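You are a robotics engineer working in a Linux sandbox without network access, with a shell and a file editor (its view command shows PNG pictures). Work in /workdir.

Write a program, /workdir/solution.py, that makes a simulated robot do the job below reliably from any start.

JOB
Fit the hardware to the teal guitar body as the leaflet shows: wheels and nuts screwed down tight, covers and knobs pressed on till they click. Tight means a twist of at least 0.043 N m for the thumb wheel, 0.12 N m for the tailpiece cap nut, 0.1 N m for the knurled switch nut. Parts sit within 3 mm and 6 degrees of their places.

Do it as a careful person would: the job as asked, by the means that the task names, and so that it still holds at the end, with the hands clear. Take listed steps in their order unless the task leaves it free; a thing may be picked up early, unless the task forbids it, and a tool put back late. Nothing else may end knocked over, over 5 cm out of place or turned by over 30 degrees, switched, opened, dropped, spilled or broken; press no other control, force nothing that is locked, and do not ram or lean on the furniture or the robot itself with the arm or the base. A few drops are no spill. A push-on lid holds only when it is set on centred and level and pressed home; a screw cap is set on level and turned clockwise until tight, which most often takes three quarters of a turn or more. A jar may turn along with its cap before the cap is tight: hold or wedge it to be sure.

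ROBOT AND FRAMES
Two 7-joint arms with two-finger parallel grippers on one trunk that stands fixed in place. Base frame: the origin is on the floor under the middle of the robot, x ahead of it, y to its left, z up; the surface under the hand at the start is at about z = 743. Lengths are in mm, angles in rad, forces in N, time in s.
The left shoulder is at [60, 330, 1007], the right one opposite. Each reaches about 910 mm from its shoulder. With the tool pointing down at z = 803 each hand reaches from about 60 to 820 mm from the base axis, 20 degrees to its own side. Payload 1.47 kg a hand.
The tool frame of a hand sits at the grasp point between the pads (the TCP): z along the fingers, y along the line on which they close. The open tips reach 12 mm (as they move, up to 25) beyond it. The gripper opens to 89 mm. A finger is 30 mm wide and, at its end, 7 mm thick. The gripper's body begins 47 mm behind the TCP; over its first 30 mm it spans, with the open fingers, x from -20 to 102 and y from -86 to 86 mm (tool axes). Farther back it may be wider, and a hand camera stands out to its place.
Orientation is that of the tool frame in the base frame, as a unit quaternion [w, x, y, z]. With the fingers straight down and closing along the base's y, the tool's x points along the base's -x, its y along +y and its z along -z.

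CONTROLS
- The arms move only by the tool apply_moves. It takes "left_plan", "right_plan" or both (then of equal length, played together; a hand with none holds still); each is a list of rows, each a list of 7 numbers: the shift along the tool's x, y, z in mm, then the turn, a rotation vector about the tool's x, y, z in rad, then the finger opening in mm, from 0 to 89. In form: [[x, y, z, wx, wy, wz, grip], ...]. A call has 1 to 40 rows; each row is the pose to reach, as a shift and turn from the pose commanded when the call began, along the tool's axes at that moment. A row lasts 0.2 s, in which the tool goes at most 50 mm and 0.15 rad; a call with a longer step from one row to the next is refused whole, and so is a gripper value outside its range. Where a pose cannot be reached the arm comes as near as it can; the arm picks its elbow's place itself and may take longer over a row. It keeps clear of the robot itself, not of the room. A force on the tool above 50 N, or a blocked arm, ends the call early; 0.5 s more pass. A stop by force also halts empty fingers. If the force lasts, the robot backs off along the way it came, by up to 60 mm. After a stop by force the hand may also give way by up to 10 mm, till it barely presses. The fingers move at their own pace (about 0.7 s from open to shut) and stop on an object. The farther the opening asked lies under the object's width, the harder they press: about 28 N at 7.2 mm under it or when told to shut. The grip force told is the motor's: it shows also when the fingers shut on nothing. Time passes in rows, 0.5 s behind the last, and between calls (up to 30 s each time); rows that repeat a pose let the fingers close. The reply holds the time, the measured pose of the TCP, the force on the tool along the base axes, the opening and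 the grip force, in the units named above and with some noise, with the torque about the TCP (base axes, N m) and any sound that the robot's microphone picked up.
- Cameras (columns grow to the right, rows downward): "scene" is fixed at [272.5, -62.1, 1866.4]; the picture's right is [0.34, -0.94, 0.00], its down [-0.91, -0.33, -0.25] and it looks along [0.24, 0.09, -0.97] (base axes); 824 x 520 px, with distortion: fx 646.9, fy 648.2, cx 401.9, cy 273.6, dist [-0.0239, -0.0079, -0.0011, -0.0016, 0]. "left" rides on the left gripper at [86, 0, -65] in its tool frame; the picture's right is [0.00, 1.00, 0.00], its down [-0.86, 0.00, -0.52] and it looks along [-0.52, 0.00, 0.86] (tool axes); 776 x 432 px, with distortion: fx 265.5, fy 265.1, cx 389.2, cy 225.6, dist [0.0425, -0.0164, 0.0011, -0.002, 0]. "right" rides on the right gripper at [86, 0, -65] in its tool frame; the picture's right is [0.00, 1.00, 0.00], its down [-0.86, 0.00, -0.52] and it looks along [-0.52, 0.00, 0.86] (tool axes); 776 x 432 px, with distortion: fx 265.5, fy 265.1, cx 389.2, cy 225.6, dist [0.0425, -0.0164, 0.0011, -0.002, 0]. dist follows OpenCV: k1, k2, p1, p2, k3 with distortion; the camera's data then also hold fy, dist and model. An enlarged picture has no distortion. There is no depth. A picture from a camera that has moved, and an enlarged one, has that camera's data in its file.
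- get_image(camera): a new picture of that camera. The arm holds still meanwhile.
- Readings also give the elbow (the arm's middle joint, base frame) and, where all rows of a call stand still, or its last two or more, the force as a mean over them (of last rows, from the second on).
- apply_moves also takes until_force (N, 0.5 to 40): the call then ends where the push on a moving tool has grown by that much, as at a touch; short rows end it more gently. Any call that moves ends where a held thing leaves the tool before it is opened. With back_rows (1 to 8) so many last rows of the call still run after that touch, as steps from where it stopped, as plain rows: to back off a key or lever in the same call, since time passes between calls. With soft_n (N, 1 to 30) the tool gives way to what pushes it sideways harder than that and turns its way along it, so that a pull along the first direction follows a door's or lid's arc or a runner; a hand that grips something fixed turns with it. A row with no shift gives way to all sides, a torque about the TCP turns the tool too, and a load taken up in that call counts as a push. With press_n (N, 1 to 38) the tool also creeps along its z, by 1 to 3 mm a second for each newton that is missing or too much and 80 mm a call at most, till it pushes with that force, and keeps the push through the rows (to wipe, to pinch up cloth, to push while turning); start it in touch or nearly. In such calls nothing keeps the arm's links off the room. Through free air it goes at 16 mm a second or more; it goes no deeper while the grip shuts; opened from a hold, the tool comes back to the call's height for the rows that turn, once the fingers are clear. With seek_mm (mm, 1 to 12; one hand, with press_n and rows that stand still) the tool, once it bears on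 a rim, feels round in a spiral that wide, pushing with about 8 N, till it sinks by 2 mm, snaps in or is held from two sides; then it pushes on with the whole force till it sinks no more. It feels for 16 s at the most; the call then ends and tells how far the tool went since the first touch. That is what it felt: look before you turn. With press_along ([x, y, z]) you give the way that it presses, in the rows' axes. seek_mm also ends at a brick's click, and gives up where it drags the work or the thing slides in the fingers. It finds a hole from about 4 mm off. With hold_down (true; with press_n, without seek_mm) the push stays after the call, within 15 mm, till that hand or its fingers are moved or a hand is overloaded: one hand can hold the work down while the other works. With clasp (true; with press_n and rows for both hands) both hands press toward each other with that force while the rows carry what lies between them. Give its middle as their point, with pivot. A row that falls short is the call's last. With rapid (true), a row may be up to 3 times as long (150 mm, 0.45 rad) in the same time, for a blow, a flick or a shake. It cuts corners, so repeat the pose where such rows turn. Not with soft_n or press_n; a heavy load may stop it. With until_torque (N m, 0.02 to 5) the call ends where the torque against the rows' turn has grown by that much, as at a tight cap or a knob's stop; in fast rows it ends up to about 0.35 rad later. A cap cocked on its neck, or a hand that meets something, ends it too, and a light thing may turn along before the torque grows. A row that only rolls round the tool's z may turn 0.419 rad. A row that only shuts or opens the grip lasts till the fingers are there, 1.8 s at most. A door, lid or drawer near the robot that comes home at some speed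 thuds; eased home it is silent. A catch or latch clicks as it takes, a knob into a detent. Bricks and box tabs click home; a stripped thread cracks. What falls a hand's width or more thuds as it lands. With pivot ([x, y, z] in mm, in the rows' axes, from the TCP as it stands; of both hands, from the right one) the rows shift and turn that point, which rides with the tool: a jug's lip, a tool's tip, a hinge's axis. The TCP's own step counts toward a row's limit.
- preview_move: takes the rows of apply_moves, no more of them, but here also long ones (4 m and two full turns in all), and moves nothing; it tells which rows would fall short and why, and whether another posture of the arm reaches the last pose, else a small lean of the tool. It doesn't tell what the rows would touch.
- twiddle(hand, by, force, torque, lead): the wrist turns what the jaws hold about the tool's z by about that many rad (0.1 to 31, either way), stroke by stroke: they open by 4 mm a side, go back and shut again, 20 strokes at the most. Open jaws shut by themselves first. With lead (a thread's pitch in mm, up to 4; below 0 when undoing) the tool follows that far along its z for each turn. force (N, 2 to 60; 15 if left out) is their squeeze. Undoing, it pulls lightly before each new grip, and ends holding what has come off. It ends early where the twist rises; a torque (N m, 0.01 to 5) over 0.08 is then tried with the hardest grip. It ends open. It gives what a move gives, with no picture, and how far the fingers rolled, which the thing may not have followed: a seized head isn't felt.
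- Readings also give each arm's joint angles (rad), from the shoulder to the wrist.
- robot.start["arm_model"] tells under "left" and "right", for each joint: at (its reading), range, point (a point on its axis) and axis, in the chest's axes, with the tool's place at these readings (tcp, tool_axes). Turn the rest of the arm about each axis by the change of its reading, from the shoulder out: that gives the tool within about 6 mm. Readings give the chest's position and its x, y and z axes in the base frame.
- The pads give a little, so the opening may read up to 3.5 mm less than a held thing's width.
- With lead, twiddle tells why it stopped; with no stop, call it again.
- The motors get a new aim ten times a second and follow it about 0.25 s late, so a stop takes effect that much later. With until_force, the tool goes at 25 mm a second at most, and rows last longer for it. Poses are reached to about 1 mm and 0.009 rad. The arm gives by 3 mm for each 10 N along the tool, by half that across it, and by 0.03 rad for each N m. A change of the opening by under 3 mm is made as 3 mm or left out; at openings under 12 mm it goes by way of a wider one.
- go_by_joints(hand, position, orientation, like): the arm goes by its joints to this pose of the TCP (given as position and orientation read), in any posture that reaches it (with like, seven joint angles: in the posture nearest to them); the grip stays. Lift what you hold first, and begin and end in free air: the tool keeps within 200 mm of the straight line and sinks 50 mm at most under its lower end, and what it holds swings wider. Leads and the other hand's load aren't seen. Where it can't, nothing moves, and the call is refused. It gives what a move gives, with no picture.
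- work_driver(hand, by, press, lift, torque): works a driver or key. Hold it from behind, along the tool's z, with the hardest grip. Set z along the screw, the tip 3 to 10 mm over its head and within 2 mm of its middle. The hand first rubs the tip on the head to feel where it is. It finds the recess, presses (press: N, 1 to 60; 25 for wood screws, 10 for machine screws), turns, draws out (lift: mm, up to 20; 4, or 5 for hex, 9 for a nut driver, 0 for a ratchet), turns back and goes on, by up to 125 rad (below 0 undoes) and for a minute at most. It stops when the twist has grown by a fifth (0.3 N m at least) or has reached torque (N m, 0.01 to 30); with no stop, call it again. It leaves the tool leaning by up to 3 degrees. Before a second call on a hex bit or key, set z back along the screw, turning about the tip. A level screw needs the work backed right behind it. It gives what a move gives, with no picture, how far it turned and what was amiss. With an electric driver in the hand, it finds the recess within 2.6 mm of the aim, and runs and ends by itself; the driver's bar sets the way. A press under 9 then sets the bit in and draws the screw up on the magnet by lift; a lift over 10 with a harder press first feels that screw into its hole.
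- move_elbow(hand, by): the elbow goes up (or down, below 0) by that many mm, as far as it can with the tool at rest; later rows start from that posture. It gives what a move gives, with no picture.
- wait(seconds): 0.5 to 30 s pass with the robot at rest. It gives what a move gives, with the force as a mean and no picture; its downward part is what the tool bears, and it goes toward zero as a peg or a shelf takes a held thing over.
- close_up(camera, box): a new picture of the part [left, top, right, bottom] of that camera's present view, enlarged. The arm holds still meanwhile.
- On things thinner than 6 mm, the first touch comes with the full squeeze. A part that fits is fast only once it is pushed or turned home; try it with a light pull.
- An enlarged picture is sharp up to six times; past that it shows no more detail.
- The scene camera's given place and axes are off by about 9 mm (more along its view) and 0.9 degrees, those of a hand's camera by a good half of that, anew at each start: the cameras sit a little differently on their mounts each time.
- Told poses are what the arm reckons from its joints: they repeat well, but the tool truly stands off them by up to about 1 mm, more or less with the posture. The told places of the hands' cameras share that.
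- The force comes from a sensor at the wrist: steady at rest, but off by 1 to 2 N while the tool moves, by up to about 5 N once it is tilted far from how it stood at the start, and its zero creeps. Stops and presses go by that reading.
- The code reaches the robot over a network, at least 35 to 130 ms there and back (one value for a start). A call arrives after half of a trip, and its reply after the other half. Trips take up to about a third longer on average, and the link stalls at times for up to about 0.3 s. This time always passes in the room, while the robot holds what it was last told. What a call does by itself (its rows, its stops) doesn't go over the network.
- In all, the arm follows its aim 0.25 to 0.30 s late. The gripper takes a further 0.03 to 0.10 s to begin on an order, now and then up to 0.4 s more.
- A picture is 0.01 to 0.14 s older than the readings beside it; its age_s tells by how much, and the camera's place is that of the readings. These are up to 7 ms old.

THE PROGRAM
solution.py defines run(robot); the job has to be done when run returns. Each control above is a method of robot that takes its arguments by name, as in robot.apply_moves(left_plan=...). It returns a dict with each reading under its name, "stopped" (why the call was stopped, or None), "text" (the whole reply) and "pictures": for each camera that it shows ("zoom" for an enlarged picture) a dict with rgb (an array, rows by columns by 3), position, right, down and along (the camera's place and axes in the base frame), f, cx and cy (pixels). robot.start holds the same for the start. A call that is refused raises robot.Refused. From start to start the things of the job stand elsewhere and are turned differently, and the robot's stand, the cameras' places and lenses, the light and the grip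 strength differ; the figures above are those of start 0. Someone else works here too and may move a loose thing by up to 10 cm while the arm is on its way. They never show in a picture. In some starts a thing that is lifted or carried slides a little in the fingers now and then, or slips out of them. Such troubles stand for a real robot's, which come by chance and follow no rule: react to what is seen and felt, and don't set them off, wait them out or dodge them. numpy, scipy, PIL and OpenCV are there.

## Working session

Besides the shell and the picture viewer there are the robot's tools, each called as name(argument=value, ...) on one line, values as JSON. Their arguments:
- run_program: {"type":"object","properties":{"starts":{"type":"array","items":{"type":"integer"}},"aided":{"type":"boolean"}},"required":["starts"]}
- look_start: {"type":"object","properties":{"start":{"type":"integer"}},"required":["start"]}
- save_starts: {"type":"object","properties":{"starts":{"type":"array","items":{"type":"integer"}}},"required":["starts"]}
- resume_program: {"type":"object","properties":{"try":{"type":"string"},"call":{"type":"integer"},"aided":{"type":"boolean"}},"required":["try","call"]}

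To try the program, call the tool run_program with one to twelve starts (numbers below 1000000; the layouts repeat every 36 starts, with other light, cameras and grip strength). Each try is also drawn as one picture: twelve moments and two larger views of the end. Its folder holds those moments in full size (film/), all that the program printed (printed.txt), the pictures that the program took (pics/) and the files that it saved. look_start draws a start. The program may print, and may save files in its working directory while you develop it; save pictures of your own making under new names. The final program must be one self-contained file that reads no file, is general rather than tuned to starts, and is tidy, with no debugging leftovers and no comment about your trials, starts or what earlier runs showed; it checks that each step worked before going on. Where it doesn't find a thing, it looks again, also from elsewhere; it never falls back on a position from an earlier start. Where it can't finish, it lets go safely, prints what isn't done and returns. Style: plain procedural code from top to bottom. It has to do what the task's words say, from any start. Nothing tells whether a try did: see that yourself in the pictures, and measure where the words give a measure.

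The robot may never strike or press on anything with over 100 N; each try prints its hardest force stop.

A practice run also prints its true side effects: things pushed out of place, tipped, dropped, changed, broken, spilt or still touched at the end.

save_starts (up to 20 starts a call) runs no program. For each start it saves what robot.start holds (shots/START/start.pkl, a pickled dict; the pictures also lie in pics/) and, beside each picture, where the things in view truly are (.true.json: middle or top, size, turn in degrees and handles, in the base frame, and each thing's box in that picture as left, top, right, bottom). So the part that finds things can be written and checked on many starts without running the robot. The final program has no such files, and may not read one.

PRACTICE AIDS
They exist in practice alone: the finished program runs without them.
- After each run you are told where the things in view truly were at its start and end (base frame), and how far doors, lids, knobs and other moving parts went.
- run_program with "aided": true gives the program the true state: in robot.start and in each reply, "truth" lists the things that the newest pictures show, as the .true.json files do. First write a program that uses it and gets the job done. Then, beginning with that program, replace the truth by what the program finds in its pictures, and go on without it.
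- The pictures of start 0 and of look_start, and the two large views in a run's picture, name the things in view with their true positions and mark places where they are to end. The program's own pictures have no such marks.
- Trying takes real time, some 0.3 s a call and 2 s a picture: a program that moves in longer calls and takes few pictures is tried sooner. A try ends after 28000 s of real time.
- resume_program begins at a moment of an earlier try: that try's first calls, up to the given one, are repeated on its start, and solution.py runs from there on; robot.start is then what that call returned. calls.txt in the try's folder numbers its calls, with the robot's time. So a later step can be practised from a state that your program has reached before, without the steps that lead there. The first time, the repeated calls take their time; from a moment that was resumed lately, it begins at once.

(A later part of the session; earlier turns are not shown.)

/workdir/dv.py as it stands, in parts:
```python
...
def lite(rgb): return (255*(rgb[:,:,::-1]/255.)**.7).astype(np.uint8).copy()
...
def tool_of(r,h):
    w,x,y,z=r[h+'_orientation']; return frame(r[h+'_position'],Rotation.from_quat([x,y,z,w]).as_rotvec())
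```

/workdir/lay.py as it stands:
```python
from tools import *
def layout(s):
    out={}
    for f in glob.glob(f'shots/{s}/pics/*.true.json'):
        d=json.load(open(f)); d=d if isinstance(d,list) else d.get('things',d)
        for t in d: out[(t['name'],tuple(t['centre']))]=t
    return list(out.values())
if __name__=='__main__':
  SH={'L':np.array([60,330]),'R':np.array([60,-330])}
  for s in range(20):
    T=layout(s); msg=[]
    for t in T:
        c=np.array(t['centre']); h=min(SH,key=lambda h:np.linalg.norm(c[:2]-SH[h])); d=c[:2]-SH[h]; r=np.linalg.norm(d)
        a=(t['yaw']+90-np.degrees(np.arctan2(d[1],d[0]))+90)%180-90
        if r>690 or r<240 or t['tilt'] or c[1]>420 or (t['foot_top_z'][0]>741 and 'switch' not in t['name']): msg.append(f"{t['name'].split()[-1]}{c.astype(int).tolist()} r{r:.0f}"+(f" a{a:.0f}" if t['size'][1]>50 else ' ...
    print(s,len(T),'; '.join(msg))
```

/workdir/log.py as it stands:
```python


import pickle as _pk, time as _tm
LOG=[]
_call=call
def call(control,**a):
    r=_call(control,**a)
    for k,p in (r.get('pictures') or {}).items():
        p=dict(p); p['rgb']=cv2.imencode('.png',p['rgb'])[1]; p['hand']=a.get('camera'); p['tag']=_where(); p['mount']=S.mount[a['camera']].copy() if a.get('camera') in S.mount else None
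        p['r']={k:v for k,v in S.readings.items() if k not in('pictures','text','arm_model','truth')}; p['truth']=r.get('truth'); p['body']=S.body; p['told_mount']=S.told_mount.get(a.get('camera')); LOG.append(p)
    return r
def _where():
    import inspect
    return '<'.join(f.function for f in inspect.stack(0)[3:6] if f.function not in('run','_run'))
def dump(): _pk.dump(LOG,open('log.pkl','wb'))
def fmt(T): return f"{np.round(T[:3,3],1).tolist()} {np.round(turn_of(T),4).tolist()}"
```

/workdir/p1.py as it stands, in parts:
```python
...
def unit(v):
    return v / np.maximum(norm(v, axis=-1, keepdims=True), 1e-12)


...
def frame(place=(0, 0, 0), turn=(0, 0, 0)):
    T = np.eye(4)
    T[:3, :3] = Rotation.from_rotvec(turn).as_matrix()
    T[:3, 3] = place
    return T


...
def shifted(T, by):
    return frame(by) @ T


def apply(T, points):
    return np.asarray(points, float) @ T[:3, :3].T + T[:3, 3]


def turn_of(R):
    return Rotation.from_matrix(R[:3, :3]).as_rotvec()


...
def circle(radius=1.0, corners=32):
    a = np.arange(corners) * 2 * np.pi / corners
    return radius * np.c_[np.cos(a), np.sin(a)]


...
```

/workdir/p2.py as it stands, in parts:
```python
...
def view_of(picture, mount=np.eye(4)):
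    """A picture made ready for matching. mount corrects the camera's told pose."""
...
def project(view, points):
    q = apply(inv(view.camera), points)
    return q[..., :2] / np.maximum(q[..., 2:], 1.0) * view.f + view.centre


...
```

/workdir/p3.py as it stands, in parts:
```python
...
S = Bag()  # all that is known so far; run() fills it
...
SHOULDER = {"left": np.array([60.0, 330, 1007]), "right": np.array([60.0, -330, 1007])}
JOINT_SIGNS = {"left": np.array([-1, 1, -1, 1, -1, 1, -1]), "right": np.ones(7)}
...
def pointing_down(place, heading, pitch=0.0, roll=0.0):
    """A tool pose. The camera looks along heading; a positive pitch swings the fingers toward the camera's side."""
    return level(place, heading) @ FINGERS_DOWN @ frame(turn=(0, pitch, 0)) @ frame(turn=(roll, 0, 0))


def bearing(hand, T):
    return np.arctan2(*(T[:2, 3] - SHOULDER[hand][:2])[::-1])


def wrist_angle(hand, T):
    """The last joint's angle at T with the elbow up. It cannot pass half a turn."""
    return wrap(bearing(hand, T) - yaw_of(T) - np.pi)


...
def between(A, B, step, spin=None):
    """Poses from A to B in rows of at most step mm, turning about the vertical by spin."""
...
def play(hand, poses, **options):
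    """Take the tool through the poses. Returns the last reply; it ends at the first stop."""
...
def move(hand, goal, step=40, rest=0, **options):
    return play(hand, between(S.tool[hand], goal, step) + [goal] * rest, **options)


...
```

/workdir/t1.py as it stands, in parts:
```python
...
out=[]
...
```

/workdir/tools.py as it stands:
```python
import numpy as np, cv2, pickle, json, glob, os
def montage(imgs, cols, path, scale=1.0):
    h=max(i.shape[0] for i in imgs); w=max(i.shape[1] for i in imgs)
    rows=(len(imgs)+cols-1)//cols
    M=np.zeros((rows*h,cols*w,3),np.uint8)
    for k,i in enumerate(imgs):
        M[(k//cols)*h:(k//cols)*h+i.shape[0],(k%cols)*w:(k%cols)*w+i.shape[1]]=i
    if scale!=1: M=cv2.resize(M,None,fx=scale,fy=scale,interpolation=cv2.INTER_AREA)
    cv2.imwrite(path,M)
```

View /workdir/tmp/a.png

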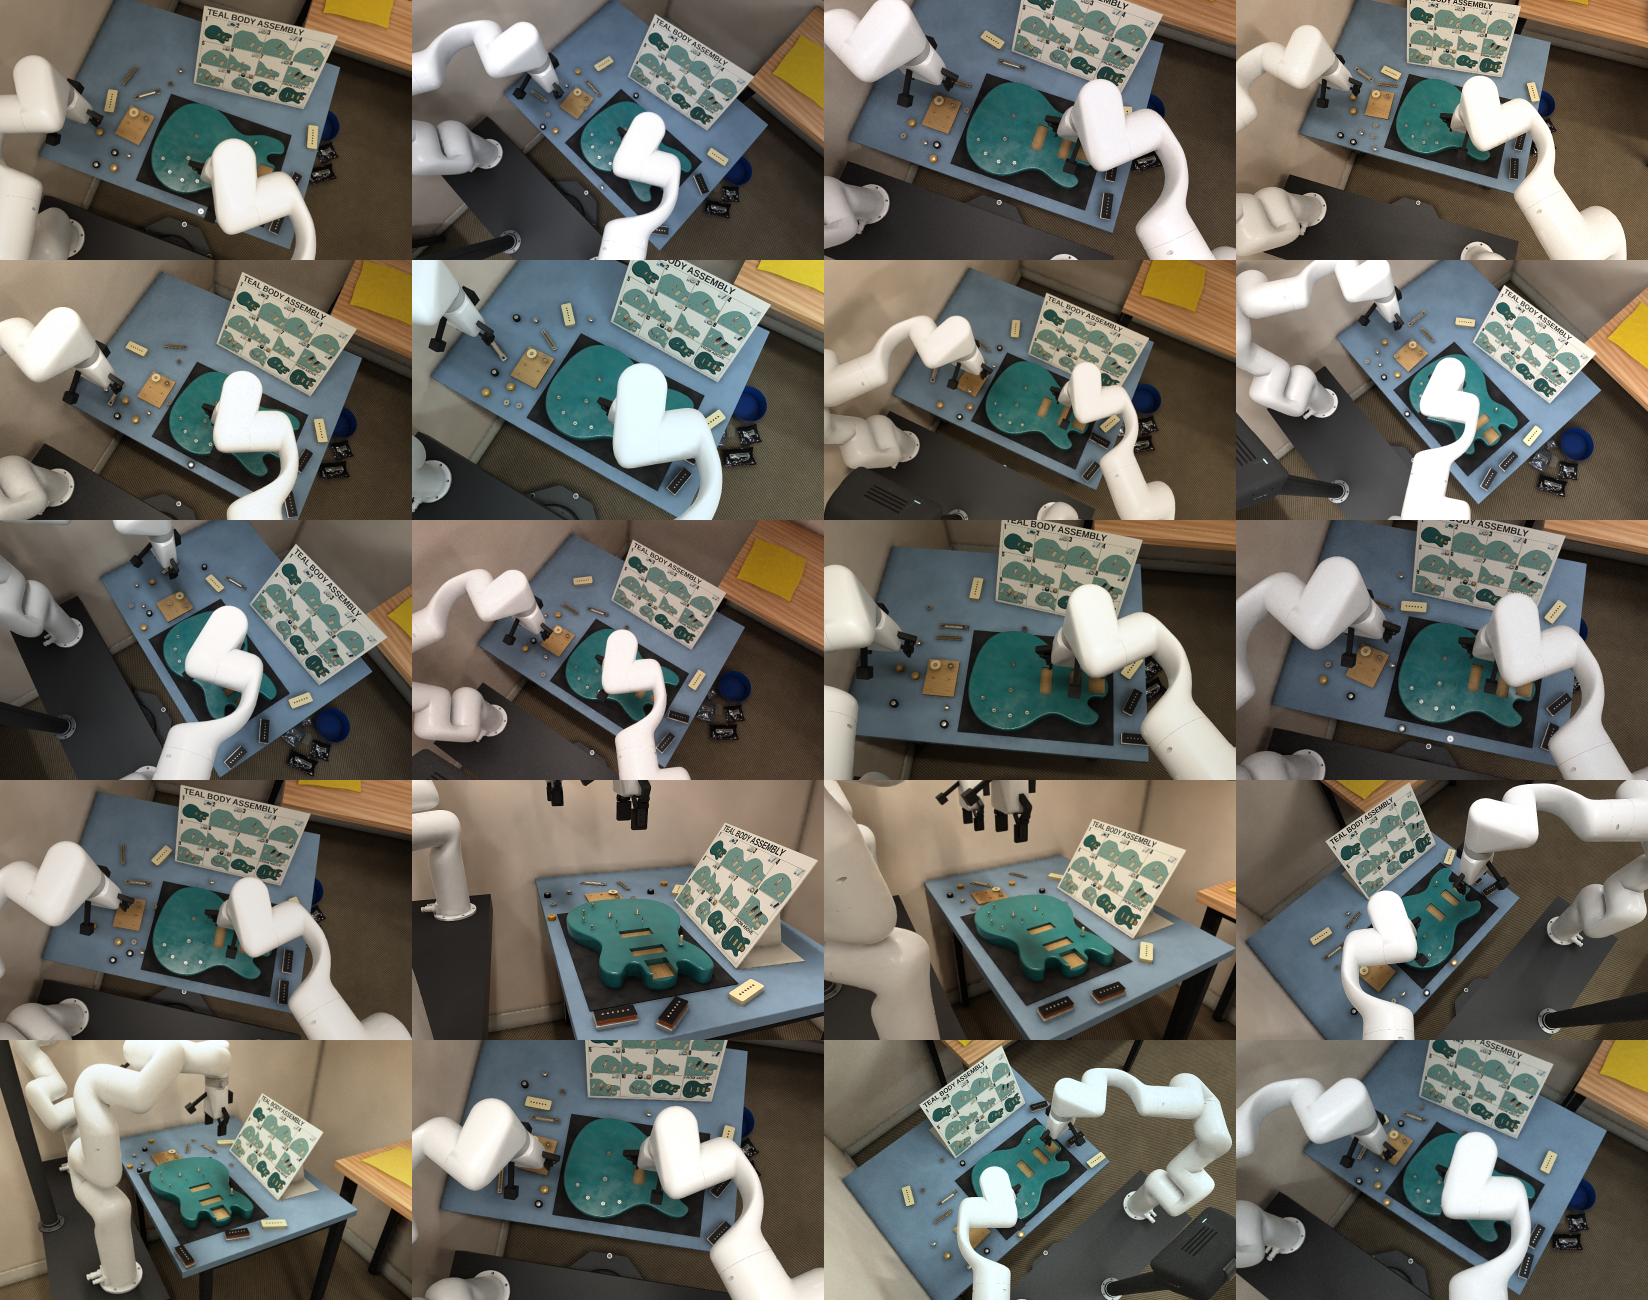

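```bash
cd /workdir
cat > t2.py <<'E'
for f in ('p1','p2','p3','dv'): exec(open(f+'.py').read())
seen=set()
for run in ('015_start0','015_start13','017_start0'):
  for p in pickle.load(open(f'runs/{run}/log.pkl','rb')):
    r=p['r']; k=tuple(r['left_position'])
    if k in seen: continue
    seen.add(k); T=tool_of(r,'left')
    tw=T[:3,3]-247*T[:3,2]-SHOULDER['left']; out=unit(tw[:2]); reach,rise=norm(tw[:2])-76,tw[2]; span=min(np.hypot(reach,rise),648)
    lean=np.arctan2(rise,reach)+np.arccos((298**2+span**2-351**2)/(2*298*span))
    n=np.array([-out[1],out[0]]); e=np.array(r['left_elbow'])-SHOULDER['left']
    print(np.round(T[:3,3]),'wa %.2f side %.2f'%(wrist_angle('left',T),-T[:2,2]@n),'rad pred %.0f obs %.0f lateral %.0f'%(298*np.cos(lean),e[:2]@out,e[:2]@n),r['left_joint angles'],r['left_elbow'])
E
python3 t2.py; cat t1.py; cat runs/015_start13/printed.txt | cut -c1-250 | tail; cat e7.py | head -40
```

```text
[330. 350. 990.] wa 1.65 side -0.00 rad pred -155 obs -153 lateral 54 [0.199, -0.745, -0.216, 2.585, -0.152, 1.295, -1.491] [-96.3, 373.1, 1257.0]
[330. 350. 990.] wa 1.64 side -0.00 rad pred -155 obs -153 lateral 54 [0.199, -0.745, -0.216, 2.585, -0.152, 1.295, -1.491] [-96.3, 373.1, 1257.0]
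[491.   0. 902.] wa 2.10 side -0.00 rad pred 138 obs 138 lateral 2 [0.627, 0.304, 0.03, 1.845, -0.01, 0.993, -2.091] [171.0, 248.0, 1271.0]
[492.  -0. 901.] wa 0.01 side 0.00 rad pred 139 obs 139 lateral -17 [0.866, 0.316, -0.237, 1.841, 0.091, 0.995, -0.07] [159.9, 232.1, 1270.0]
[492.  -0. 902.] wa -2.11 side 0.00 rad pred 139 obs 139 lateral -41 [1.126, 0.347, -0.529, 1.84, 0.206, 1.007, 1.963] [145.1, 213.0, 1267.1]
[540. 271. 970.] wa -1.69 side -0.33 rad pred 86 obs 86 lateral -24 [0.984, 0.148, -0.75, 1.918, -0.257, 1.21, 1.908] [134.9, 282.0, 1291.0]
[521.  22. 969.] wa -2.16 side -0.26 rad pred 181 obs 183 lateral -50 [1.121, 0.536, -0.574, 1.393, -0.009, 1.484, 2.157] [167.1, 173.1, 1236.1]
[330. 350. 990.] wa 1.65 side -0.00 rad pred -155 obs -147 lateral 80 [0.328, -0.766, -0.314, 2.58, -0.223, 1.312, -1.417] [-92.9, 399.0, 1253.0]
[330. 350. 990.] wa 1.65 side -0.00 rad pred -155 obs -147 lateral 80 [0.328, -0.766, -0.316, 2.58, -0.223, 1.312, -1.417] [-92.9, 399.0, 1253.0]
[540.  49. 900.] wa 2.10 side 0.00 rad pred 150 obs 149 lateral -14 [0.684, 0.353, -0.176, 1.785, 0.077, 1.011, -2.154] [182.0, 242.9, 1264.1]
[540.  49. 900.] wa -0.00 side -0.01 rad pred 149 obs 150 lateral -39 [0.944, 0.382, -0.469, 1.785, 0.19, 1.019, -0.127] [169.0, 220.0, 1260.8]
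[540.  48. 900.] wa -2.10 side 0.00 rad pred 150 obs 152 lateral -80 [1.241, 0.487, -0.838, 1.77, 0.41, 1.066, 1.831] [150.8, 183.9, 1250.0]
[589. 321. 969.] wa -1.59 side -0.34 rad pred 119 obs 124 lateral -85 [1.089, 0.424, -1.093, 1.782, 0.024, 1.168, 1.593] [167.1, 224.9, 1264.0]
[569.  71. 970.] wa -2.04 side -0.28 rad pred 189 obs 196 lateral -84 [1.19, 0.675, -0.895, 1.344, 0.187, 1.477, 1.922] [175.8, 151.0, 1215.0]
[421. 184. 976.] wa -0.33 side -0.09 rad pred -63 obs -55 lateral 80 [1.093, -0.464, -0.597, 2.417, -0.422, 1.021, 0.682] [44.2, 426.1, 1288.1]
[421. 184. 976.] wa -0.33 side -0.09 rad pred -64 obs -58 lateral 57 [0.927, -0.426, -0.452, 2.424, -0.335, 0.991, 0.613] [32.0, 406.0, 1292.9]
for f in ('p1','p2','dv'): exec(open(f+'.py').read())
from lay import layout
out=[]
BODY=joined(*FITTINGS.values(),NECK_POCKET)
PLAN=joined(*[FITTINGS[c] for c in CAVITIES],NECK_POCKET,mark(OUTLINE,0,spacing=8))
for s in range(20):
    r=pickle.load(open(f'shots/{s}/start.pkl','rb')); t=time.time()
    h='right'; v=view_of(r['pictures'][h]); v.blockers=finger_solids(tool_of(r,h),r[h+'_grip_width'])
    fl=flattened(v,786,(150,850,-450,350),2.5)
    c=candidates(fl,PLAN,0,np.arange(-np.pi,np.pi,.03),3,.1)
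    T=fit([v],BODY,c[0][1],[10,10,10,.02,.02,.05],[5,4,3,2,1.5,1])
    fl=flattened(v,T[2,3]-BODY_HEIGHT,(150,850,-450,500),2)
    m=candidates(fl,MAT.shape,3,np.arange(-.3,.3,.01),2,.1); b=candidates(fl,BOARD.shape,8,np.arange(0,np.pi,.04),2,.1)
    print(s,[round(x[0],2) for x in c],T[:3,3].round(1),turn_of(T).round(3),np.round(agreement(v,BODY,T),2),'mat',[round(x[0],2) for x in m],(inv(T)@m[0][1])[:2,3].round(),turn_of(m[0][1])[2].round(2),'board',[round(x[0],2) for x in b],(inv(T)@b[0][1])[:2,3].round(),round(time.time()-t,1))
    im=draw(v,joined(BODY,mark(OUTLINE,0,spacing=8)),T); draw(v,MAT.shape,m[0][1],im,(0,0,255)); draw(v,BOARD.shape,b[0][1],im,(0,0,255)); out.append(im)
montage(out[:12],3,'tmp/a.png',.8)
    ~~~^^^
  File "solution.py", line 710, in use
    park("left" if hand == "right" else "right")
    ~~~~^^^^^^^^^^^^^^^^^^^^^^^^^^^^^^^^^^^^^^^^
  File "solution.py", line 706, in park
    travel(hand, goal if hand == "right" else pointing_down(goal[:3, 3], np.pi / 2))
    ~~~~~~^^^^^^^^^^^^^^^^^^^^^^^^^^^^^^^^^^^^^^^^^^^^^^^^^^^^^^^^^^^^^^^^^^^^^^^^^^
  File "solution.py", line 696, in travel
    raise Setback(f"the {hand} hand was stopped on its way: {reply['stopped']}")
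<run_path>.Setback: the left hand was stopped on its way: stopped in row 16 (left hand): the arm was blocked (forearm on something outside); the commanded pose is now the measured one
def tipz(g): return 12+np.sqrt(55**2-(35.465-(88.8-g)/2)**2)-42.04
def settle(h): return call('wait',seconds=.5)
B=np.array([491.2,-70,786.])
def tr(h,name):
    r=call('get_image',camera=h)
    print('   T',[(t['centre'],t.get('yaw'),t['foot_top_z']) for t in r['truth'] if t['name']==name and t['centre'][2]>780])
def run(robot):
    init(robot)
    h='right'; Q=B+[-37,53,19]
    for tq in (.075,.1,.13,.16,.2,.26,.35,.5):
        goto(h,[454,-17,812.6],down(-1.57),grip=29)
        r=call('twiddle',hand=h,by=2.0,force=20,torque=tq,lead=0.7); print(tq,r['text'][r['text'].find('fingers rolled'):].replace('\n',' | '),r.get('sound'), [k for k in r if k not in S.robot.start]); tr(h,'thumb wheel')
    dump()
```

```bash
cd /workdir && tail -32 runs/016_start0/solution.py; cat runs/016_start0/calls.txt
```

```text
    for k,p in (r.get('pictures') or {}).items():
        p=dict(p); p['rgb']=cv2.imencode('.png',p['rgb'])[1]; p['hand']=a.get('camera'); p['tag']=_where(); p['mount']=S.mount[a['camera']].copy() if a.get('camera') in S.mount else None
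        p['r']={k:v for k,v in S.readings.items() if k not in('pictures','text','arm_model','truth')}; p['truth']=r.get('truth'); p['body']=S.body; p['told_mount']=S.told_mount.get(a.get('camera')); LOG.append(p)
    return r
def _where():
    import inspect
    return '<'.join(f.function for f in inspect.stack(0)[3:6] if f.function not in('run','_run'))
def dump(): _pk.dump(LOG,open('log.pkl','wb'))
def fmt(T): return f"{np.round(T[:3,3],1).tolist()} {np.round(turn_of(T),4).tolist()}"
def st(tag,h='left'):
    r=S.readings; print(tag,r['time'],r[h+'_position'],r[h+'_elbow'],r[h+'_joint angles'],r['stopped'])
def gbj(h,T):
    x,y,z,w=Rotation.from_matrix(T[:3,:3]).as_quat()
    like=np.array([bearing(h,T),0,0,2,0,1.2,wrist_angle(h,T)])*JOINT_SIGNS[h]
    return call('go_by_joints',hand=h,position=T[:3,3].tolist(),orientation=[w,x,y,z],like=like.tolist())
def run(robot):
    begin(robot); h='left'; S.opening[h]=89
    st('start')
    r=call('move_elbow',hand=h,by=100); st('elbow'); print(r['text'][-200:])
    T=pointing_down((400,200,950),np.pi); r=gbj(h,T); st('gbj'); print(r['text'][-200:])
    for a in (2.4,-2.4,0):
        T=pointing_down((400,200,950),np.pi+a-.36); r=gbj(h,T); st('gbj')
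    for k in range(3):
        play(h,[S.tool[h]@frame(turn=(0,0,.4*i)) for i in range(1,3)]); st('roll.4')
    r=call('move_elbow',hand=h,by=100); st('elbow')
    play(h,[S.tool[h]@frame(turn=(0,0,-.4*i)) for i in range(1,8)]); st('roll.4')
    play(h,[S.tool[h]@frame(turn=(0,0,-.4*i)) for i in range(1,6)]); st('roll.4')
    r=call('move_elbow',hand=h,by=100); st('elbow')
    r=gbj(h,S.tool[h]); st('gbj same')
    T=pointing_down((250,250,900),np.pi); r=gbj(h,T); st('gbj near')
    for P in ((500,250,900),(560,-100,900),(700,300,900),(450,420,900),(250,250,900)):
        move(h,pointing_down(P,np.pi)); st('line')
1 1.2 s move_elbow
2 4.8 s go_by_joints
3 7.7 s go_by_joints
4 13.6 s go_by_joints
5 16.9 s go_by_joints
6 18.0 s apply_moves
7 19.1 s apply_moves
8 20.1 s apply_moves
9 21.0 s move_elbow
10 22.9 s apply_moves
11 24.5 s apply_moves
12 25.4 s move_elbow
13 26.3 s go_by_joints
14 29.2 s go_by_joints
15 31.3 s apply_moves
16 33.7 s apply_moves
17 36.6 s apply_moves
18 38.8 s apply_moves
19 40.9 s apply_moves
```

```bash
cd /workdir && cat > e10.py <<'E'
def st(tag,h='left'):
    r=S.readings; print(tag,r['time'],r[h+'_position'],r[h+'_elbow'],r[h+'_joint angles'],r['stopped'])
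def gbj(h,T,j3=0,full=True):
    x,y,z,w=Rotation.from_matrix(T[:3,:3]).as_quat()
    q=np.array(S.readings[h+'_joint angles'])
    like=np.array([bearing(h,T),0,0,0,0,0,wrist_angle(h,T)])*JOINT_SIGNS[h]
    like[[1,3,5]]=q[[1,3,5]]; like[2]=j3; like[0]-=j3
    return call('go_by_joints',hand=h,position=T[:3,3].tolist(),orientation=[w,x,y,z],like=like.tolist())
def run(robot):
    S.robot=robot; S.readings=robot.start; S.mount={}; S.told_mount={}; S.body=None
    h='left'; S.opening={h:89}; call('wait',seconds=.5); st('begin')
    move(h,pointing_down((480,150,975),np.pi)); st('line')
    call('wait',seconds=5); st('wait')
    play(h,[S.tool[h]]*20); st('hold')
    T=S.tool[h].copy()
    r=gbj(h,T); st('gbj same'); print(r['text'][-150:])
    r=gbj(h,shifted(T,(0,0,30))); st('gbj up')
    r=gbj(h,shifted(T,(0,0,0)),.8); st('gbj j3=.8')
    r=gbj(h,shifted(T,(0,0,30)),0); st('gbj 0')
    move(h,pointing_down((620,100,975),np.pi)); st('line far')
    r=call('move_elbow',hand=h,by=100); st('elbow'); print(r['text'][-150:])
    r=gbj(h,S.tool[h]); st('gbj same')
    for k in range(3):
        move(h,pointing_down((420,100,975),np.pi)); st('line near')
        move(h,pointing_down((620,100,975),np.pi)); st('line far')
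E
./mk log.py e10.py
```

```text
(no output)
```

resume_program(try="runs/017_start0", call=52)

```text
start 0: the program ran to its end; ended at 108 s after 17 calls; force stops 0; side effects: none; picture: runs/018_start0/film.png
truly, at the start (base frame, mm): saddle bridge middle [675.0, 356.0, 746.0], turned -106.0 degrees; tailpiece middle [629.0, 266.0, 746.0], turned -143.0 degrees; switch ring middle [543.0, 283.0, 756.0], turned -97.0 degrees; soapbar pickup middle [354.0, -321.0, 751.0], turned -94.0 degrees; soapbar pickup middle [491.0, -335.0, 751.0], turned -102.0 degrees; knurled switch nut middle [537.0, 233.0, 756.0], turned -97.0 degrees; soapbar cover middle [556.0, 380.0, 747.0], turned -77.0 degrees; thumb wheel middle [697.0, 200.0, 743.0], turned 56.0 degrees; tailpiece cap nut middle [391.0, 240.0, 747.0], turned 170.0 degrees; soapbar cover middle [678.0, -356.0, 747.0], turned -79.0 degrees; thumb wheel middle [297.0, -65.0, 743.0], turned -63.0 degrees; tailpiece cap nut middle [759.0, 183.0, 747.0], turned 177.0 degrees; gold knob middle [434.0, 370.0, 747.0], turned 65.0 degrees; black knob middle [383.0, 291.0, 747.0], turned -74.0 degrees; gold knob middle [333.0, 271.0, 747.0], turned -149.0 degrees; black knob middle [322.0, 335.0, 747.0], turned 23.0 degrees
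truly, at the end (base frame, mm): saddle bridge middle [675.0, 356.0, 746.0], turned -106.0 degrees; tailpiece middle [629.0, 266.0, 746.0], turned -143.0 degrees; switch ring middle [543.0, 283.0, 756.0], turned -97.0 degrees; soapbar pickup middle [354.0, -321.0, 751.0], turned -94.0 degrees; soapbar pickup middle [491.0, -335.0, 751.0], turned -102.0 degrees; knurled switch nut middle [537.0, 233.0, 756.0], turned -97.0 degrees; thumb wheel middle [697.0, 200.0, 743.0], turned 56.0 degrees; tailpiece cap nut middle [391.0, 240.0, 747.0], turned 170.0 degrees; soapbar cover middle [678.0, -356.0, 747.0], turned -79.0 degrees; thumb wheel middle [297.0, -65.0, 743.0], turned -63.0 degrees; tailpiece cap nut middle [759.0, 183.0, 747.0], turned 177.0 degrees; black knob middle [383.0, 291.0, 747.0], turned -74.0 degrees; gold knob middle [333.0, 271.0, 747.0], turned -149.0 degrees; black knob middle [322.0, 335.0, 747.0], turned 23.0 degrees; guitar body middle [490.0, -51.0, 780.0], turned -90.0 degrees; hardware board middle [502.0, 263.0, 750.0], turned -97.0 degrees
begin 75.4 [421.3, 184.4, 975.5] [44.2, 426.1, 1288.1] [1.093, -0.464, -0.597, 2.417, -0.422, 1.021, 0.682] None
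line 76.4 [480.6, 150.8, 975.0] [100.9, 325.1, 1302.2] [1.19, -0.061, -0.77, 2.066, -0.049, 1.121, 0.445] None
wait 82.0 [480.2, 150.4, 975.1] [100.9, 327.0, 1302.0] [1.19, -0.066, -0.768, 2.072, -0.052, 1.117, 0.447] None
hold 86.5 [480.2, 150.4, 975.1] [100.9, 327.0, 1302.0] [1.19, -0.066, -0.768, 2.072, -0.052, 1.117, 0.447] None
gbj same 88.2 [480.3, 150.6, 975.2] [96.1, 317.2, 1302.0] [0.569, -0.051, -0.162, 2.073, -0.01, 1.112, 0.412] None
: [-0.1, 0.1, 1007.0]
chest axes: [[1.0, 0.0, 0.0], [0.0, 1.0, 0.0], [0.0, 0.0, 1.0]]
hardest press of base, trunk or arm so far: 90 N
stops so far: 1
gbj up 89.2 [480.2, 150.2, 1004.5] [91.1, 320.0, 1303.1] [0.567, -0.068, -0.157, 2.009, -0.012, 1.196, 0.415] None
gbj j3=.8 91.0 [480.4, 150.6, 975.0] [90.0, 304.0, 1302.1] [-0.346, -0.066, 0.733, 2.073, 0.047, 1.114, 0.367] None
gbj 0 92.7 [480.0, 149.7, 1005.0] [89.9, 317.0, 1303.1] [0.394, -0.068, 0.01, 2.007, 0.0, 1.197, 0.407] None
line far 94.9 [619.3, 101.3, 975.5] [226.0, 263.1, 1245.1] [0.379, 0.466, 0.012, 1.391, -0.005, 1.288, 0.393] None
elbow 95.8 [619.4, 101.2, 975.5] [226.0, 263.1, 1245.1] [0.38, 0.468, 0.012, 1.389, -0.005, 1.288, 0.393] None
: [-0.1, 0.1, 1007.0]
chest axes: [[1.0, 0.0, 0.0], [0.0, 1.0, 0.0], [0.0, 0.0, 1.0]]
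hardest press of base, trunk or arm so far: 90 N
stops so far: 1
gbj same 97.3 [619.5, 101.2, 975.6] [226.0, 263.1, 1245.1] [0.379, 0.468, 0.012, 1.389, -0.005, 1.288, 0.393] None
line near 98.9 [418.5, 100.6, 973.8] [65.0, 322.2, 1304.0] [0.469, -0.147, 0.096, 2.182, 0.014, 1.108, 0.559] None
line far 100.7 [622.1, 99.4, 976.1] [229.1, 263.0, 1242.9] [0.368, 0.48, 0.028, 1.368, -0.012, 1.297, 0.396] None
line near 102.7 [419.6, 100.4, 973.7] [63.9, 320.9, 1305.2] [0.456, -0.15, 0.11, 2.185, 0.016, 1.1, 0.557] None
line far 104.4 [620.3, 100.0, 974.3] [227.9, 264.8, 1243.8] [0.358, 0.471, 0.042, 1.388, -0.019, 1.285, 0.401] None
line near 106.4 [419.1, 99.4, 975.4] [65.0, 321.0, 1304.1] [0.442, -0.148, 0.124, 2.176, 0.019, 1.112, 0.555] None
line far 108.2 [620.7, 100.7, 974.6] [226.2, 261.9, 1244.1] [0.391, 0.471, -0.003, 1.388, 0.002, 1.286, 0.387] None
```

```bash
cd /workdir && cat > t3.py <<'E'
for f in ('p1','p2','p3','dv'): exec(open(f+'.py').read())
st=pickle.load(open('shots/0/start.pkl','rb'))
def arm_at(hand,angles,st=st):
    m=st['arm_model'][hand]; T=frame(st['chest position']); points=[];axes=[];Ts=[]
    for point,axis,angle in zip(np.array(m['point']),np.array(m['axis']),angles-np.array(m['at'])):
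        points.append(apply(T,point)); axes.append(T[:3,:3]@axis)
        T=T@frame(point)@frame(turn=axis*angle)@frame(-point); Ts.append(T)
    tool=frame(m['tcp'],turn_of(np.array(m['tool_axes']).T))
    return np.array(points),np.array(axes),T@tool
def follow(hand,q,poses):
    for goal in poses:
        for _ in range(2):
            points,axes,T=arm_at(hand,q)
            J=np.c_[np.cross(axes,T[:3,3]-points),axes].T
            q=q+np.linalg.pinv(J)@np.r_[goal[:3,3]-T[:3,3],turn_of(goal@inv(T))]
    return q
if __name__=='__main__':
  L=pickle.load(open('runs/017_start0/log.pkl','rb')); out=[]
  for p in L[:1]:
    p['rgb']=cv2.imdecode(p['rgb'],1); v=view_of(p); q=np.array(p['r']['left_joint angles'])
    P,A,T=arm_at('left',q); print(P.round(),A.round(2),T[:3,3],p['r']['left_position'])
    im=cv2.resize(lite(v.rgb),None,fx=2,fy=2)
    w=P[5]; f=A[4]*np.sign(A[4]@(w-P[3])); lat=A[5]*np.sign(A[5][1])
    for a in range(0,351,50):
        for b in range(-50,151,25):
            X=w-f*a+lat*b; u=project(v,X)*2; cv2.circle(im,tuple(u.astype(int)),3,(0,0,255) if b==0 else (0,160,0) if b%50 else (255,0,0),-1)
        print(a,(w-f*a).round(),lat.round(2))
    for X in P: cv2.circle(im,tuple((project(v,X)*2).astype(int)),6,(0,255,255),-1)
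    cv2.imwrite('tmp/a.png',im[300:1040,:900])
  # posture prediction
  q=np.array([1.093,-0.464,-0.597,2.417,-0.422,1.021,0.682]); T=arm_at('left',q)[2]
  print(follow('left',q,between(T,pointing_down((480,150,975),np.pi),10)).round(3),'obs [1.19, -0.066, -0.768, 2.072, -0.052, 1.117, 0.447]')
  q=np.array([0.346,-0.337,0.016,2.431,0.009,1.045,-0.005]); T=arm_at('left',q)[2]
  print(follow('left',q,[T@frame(turn=(0,0,.1*i)) for i in range(25)]).round(3),'obs [0.723, -0.36, -0.33, 2.429, -0.133, 1.056, -2.285]')
  q=np.array([0.389,-0.981,0.01,2.967,0.007,1.155,0.393])
  for P,o in (((500,250,900),[0.297,0.01,-0.122,2.231,0.009,0.904,0.171]),((560,-100,900),[0.661,0.735,0.079,1.182,-0.059,1.223,0.74]),((700,300,900),[0.07,0.648,-0.035,1.323,0.026,1.173,0.033]),((450,420,900),[-0.08,-0.148,-0.141,2.407,-0.035,0.878,-0.199]),((250,250,900),[0.236,-0.99,0.162,2.962,0.147,1.168,0.267])):
    q=follow('left',q,between(arm_at('left',q)[2],pointing_down(P,np.pi),10)); print(q.round(3),o)
E
python3 t3.py
```

```text
[[  60.  330. 1007.]
 [  60.  330. 1007.]
 [  -0.  447. 1269.]
 [  44.  426. 1288.]
 [ 325.  231. 1211.]
 [ 325.  231. 1211.]
 [ 397.  182. 1123.]] [[ 0.    0.   -1.  ]
 [ 0.89  0.46  0.  ]
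 [ 0.21 -0.4  -0.89]
 [ 0.5   0.83 -0.25]
 [-0.71  0.56  0.42]
 [ 0.66  0.74  0.13]
 [-0.16 -0.02  0.99]] [421.25717124 185.03916177 975.17358982] [421.3, 184.4, 975.5]
0 [ 325.  231. 1211.] [0.66 0.74 0.13]
50 [ 290.  259. 1232.] [0.66 0.74 0.13]
100 [ 254.  287. 1253.] [0.66 0.74 0.13]
150 [ 219.  315. 1274.] [0.66 0.74 0.13]
200 [ 183.  343. 1295.] [0.66 0.74 0.13]
250 [ 148.  371. 1317.] [0.66 0.74 0.13]
300 [ 112.  399. 1338.] [0.66 0.74 0.13]
350 [  77.  427. 1359.] [0.66 0.74 0.13]
[ 1.207 -0.064 -0.785  2.069 -0.05   1.119  0.445] obs [1.19, -0.066, -0.768, 2.072, -0.052, 1.117, 0.447]
[ 0.7   -0.355 -0.312  2.43  -0.12   1.051 -2.295] obs [0.723, -0.36, -0.33, 2.429, -0.133, 1.056, -2.285]
[ 3.190e-01  9.000e-03 -1.390e-01  2.234e+00  2.000e-03  8.990e-01
  1.790e-01] [0.297, 0.01, -0.122, 2.231, 0.009, 0.904, 0.171]
[ 0.679  0.734  0.049  1.182 -0.035  1.227  0.728] [0.661, 0.735, 0.079, 1.182, -0.059, 1.223, 0.74]
[ 0.097  0.651 -0.072  1.319  0.047  1.173  0.021] [0.07, 0.648, -0.035, 1.323, 0.026, 1.173, 0.033]
[-0.035 -0.144 -0.188  2.4   -0.035  0.883 -0.199] [-0.08, -0.148, -0.141, 2.407, -0.035, 0.878, -0.199]
[ 0.235 -0.992  0.165  2.963  0.15   1.168  0.267] [0.236, -0.99, 0.162, 2.962, 0.147, 1.168, 0.267]
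```

View /workdir/tmp/a.png

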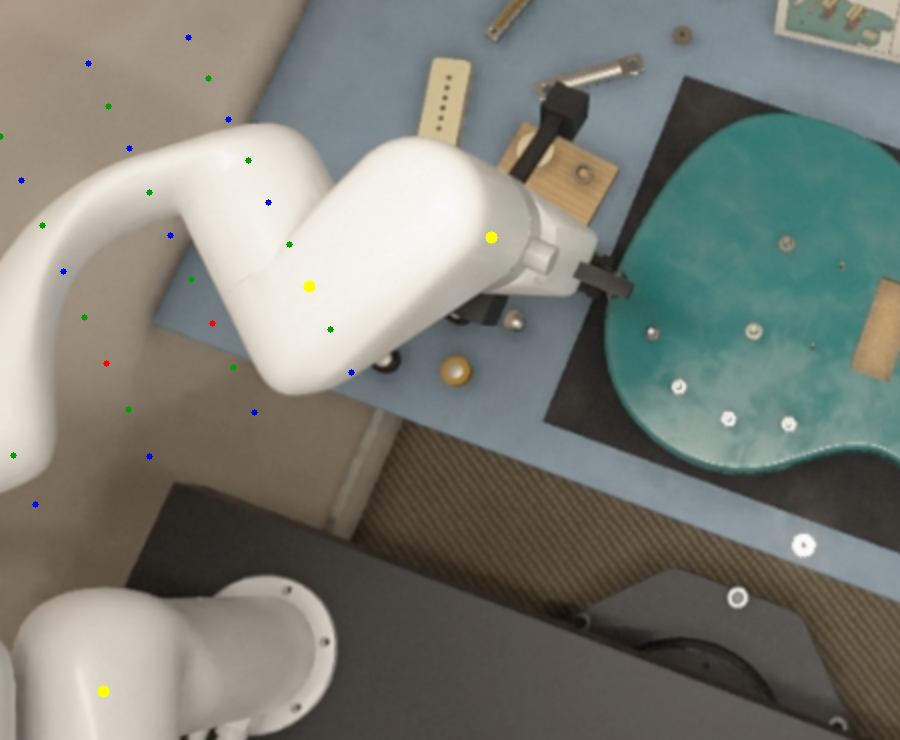

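```bash
cd /workdir
python3 - <<'E'
from lay import *
for n in ('saddle bridge','tailpiece','soapbar pickup','soapbar cover'):
    print(n,[int(t['yaw']) for s in range(20) for t in layout(s) if t['name']==n])
for s in range(20):
    T=layout(s); C=np.array([t['centre'] for t in T]); 
    d=np.linalg.norm(C[:,None,:2]-C[None,:,:2],axis=2)+np.eye(len(C))*999
    print(s,C.min(0),C.max(0),d.min().round())
E
```

```text
saddle bridge [-106, 10, 1, 9, -158, -27, 164, -1, 103, 180, 1, 169, -73, 8, -151, -171, -28, -82, -4, -81]
tailpiece [-143, -5, 1, -21, 93, -24, 105, -88, 23, 12, 0, 20, 6, -117, 36, -6, 14, -1, -3, 12]
soapbar pickup [-94, -102, 37, 154, -82, -85, -81, -92, 126, -98, 76, -91, -107, -5, -73, -85, 100, 140, -99, -164, 180, -116, 79, -131, -86, -88, -91, 131, -92, -94, 169, -96, -175, -103, -128, -123, 176, -23, 103, -90]
soapbar cover [-77, -79, -101, -172, -15, -73, -12, -65, 1, -58, 132, -117, 110, -115, 42, -83, -173, 78, 41, -93, 87, -124, -173, 62, -119, -57, -35, 112, -146, 132, 171, 26, -109, 67, -3, -98, -112, -5, -119, 95]
0 [ 297. -356.  743.] [759. 380. 756.] 50.0
1 [ 297. -388.  743.] [719. 366. 756.] 44.0
2 [ 265. -396.  743.] [737. 369. 756.] 41.0
3 [ 351. -402.  743.] [766. 329. 756.] 47.0
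4 [ 347. -395.  743.] [729. 381. 756.] 41.0
5 [ 374. -339.  743.] [772. 411. 756.] 42.0
6 [ 264. -392.  743.] [728. 377. 756.] 49.0
7 [ 297. -347.  743.] [758. 378. 756.] 50.0
8 [ 328. -413.  743.] [756. 375. 756.] 41.0
9 [ 326. -293.  743.] [786. 435. 756.] 49.0
10 [ 336. -347.  743.] [821. 402. 756.] 46.0
11 [ 244. -397.  743.] [749. 363. 756.] 47.0
12 [ 280. -383.  743.] [708. 345. 756.] 43.0
13 [ 348. -295.  743.] [823. 469. 756.] 50.0
14 [ 336. -353.  743.] [801. 410. 756.] 50.0
15 [ 297. -283.  743.] [770. 464. 756.] 41.0
16 [ 248. -342.  743.] [736. 436. 756.] 50.0
17 [ 339. -342.  743.] [790. 421. 756.] 49.0
18 [ 296. -346.  743.] [775. 414. 756.] 49.0
19 [ 345. -410.  743.] [791. 321. 756.] 50.0
```

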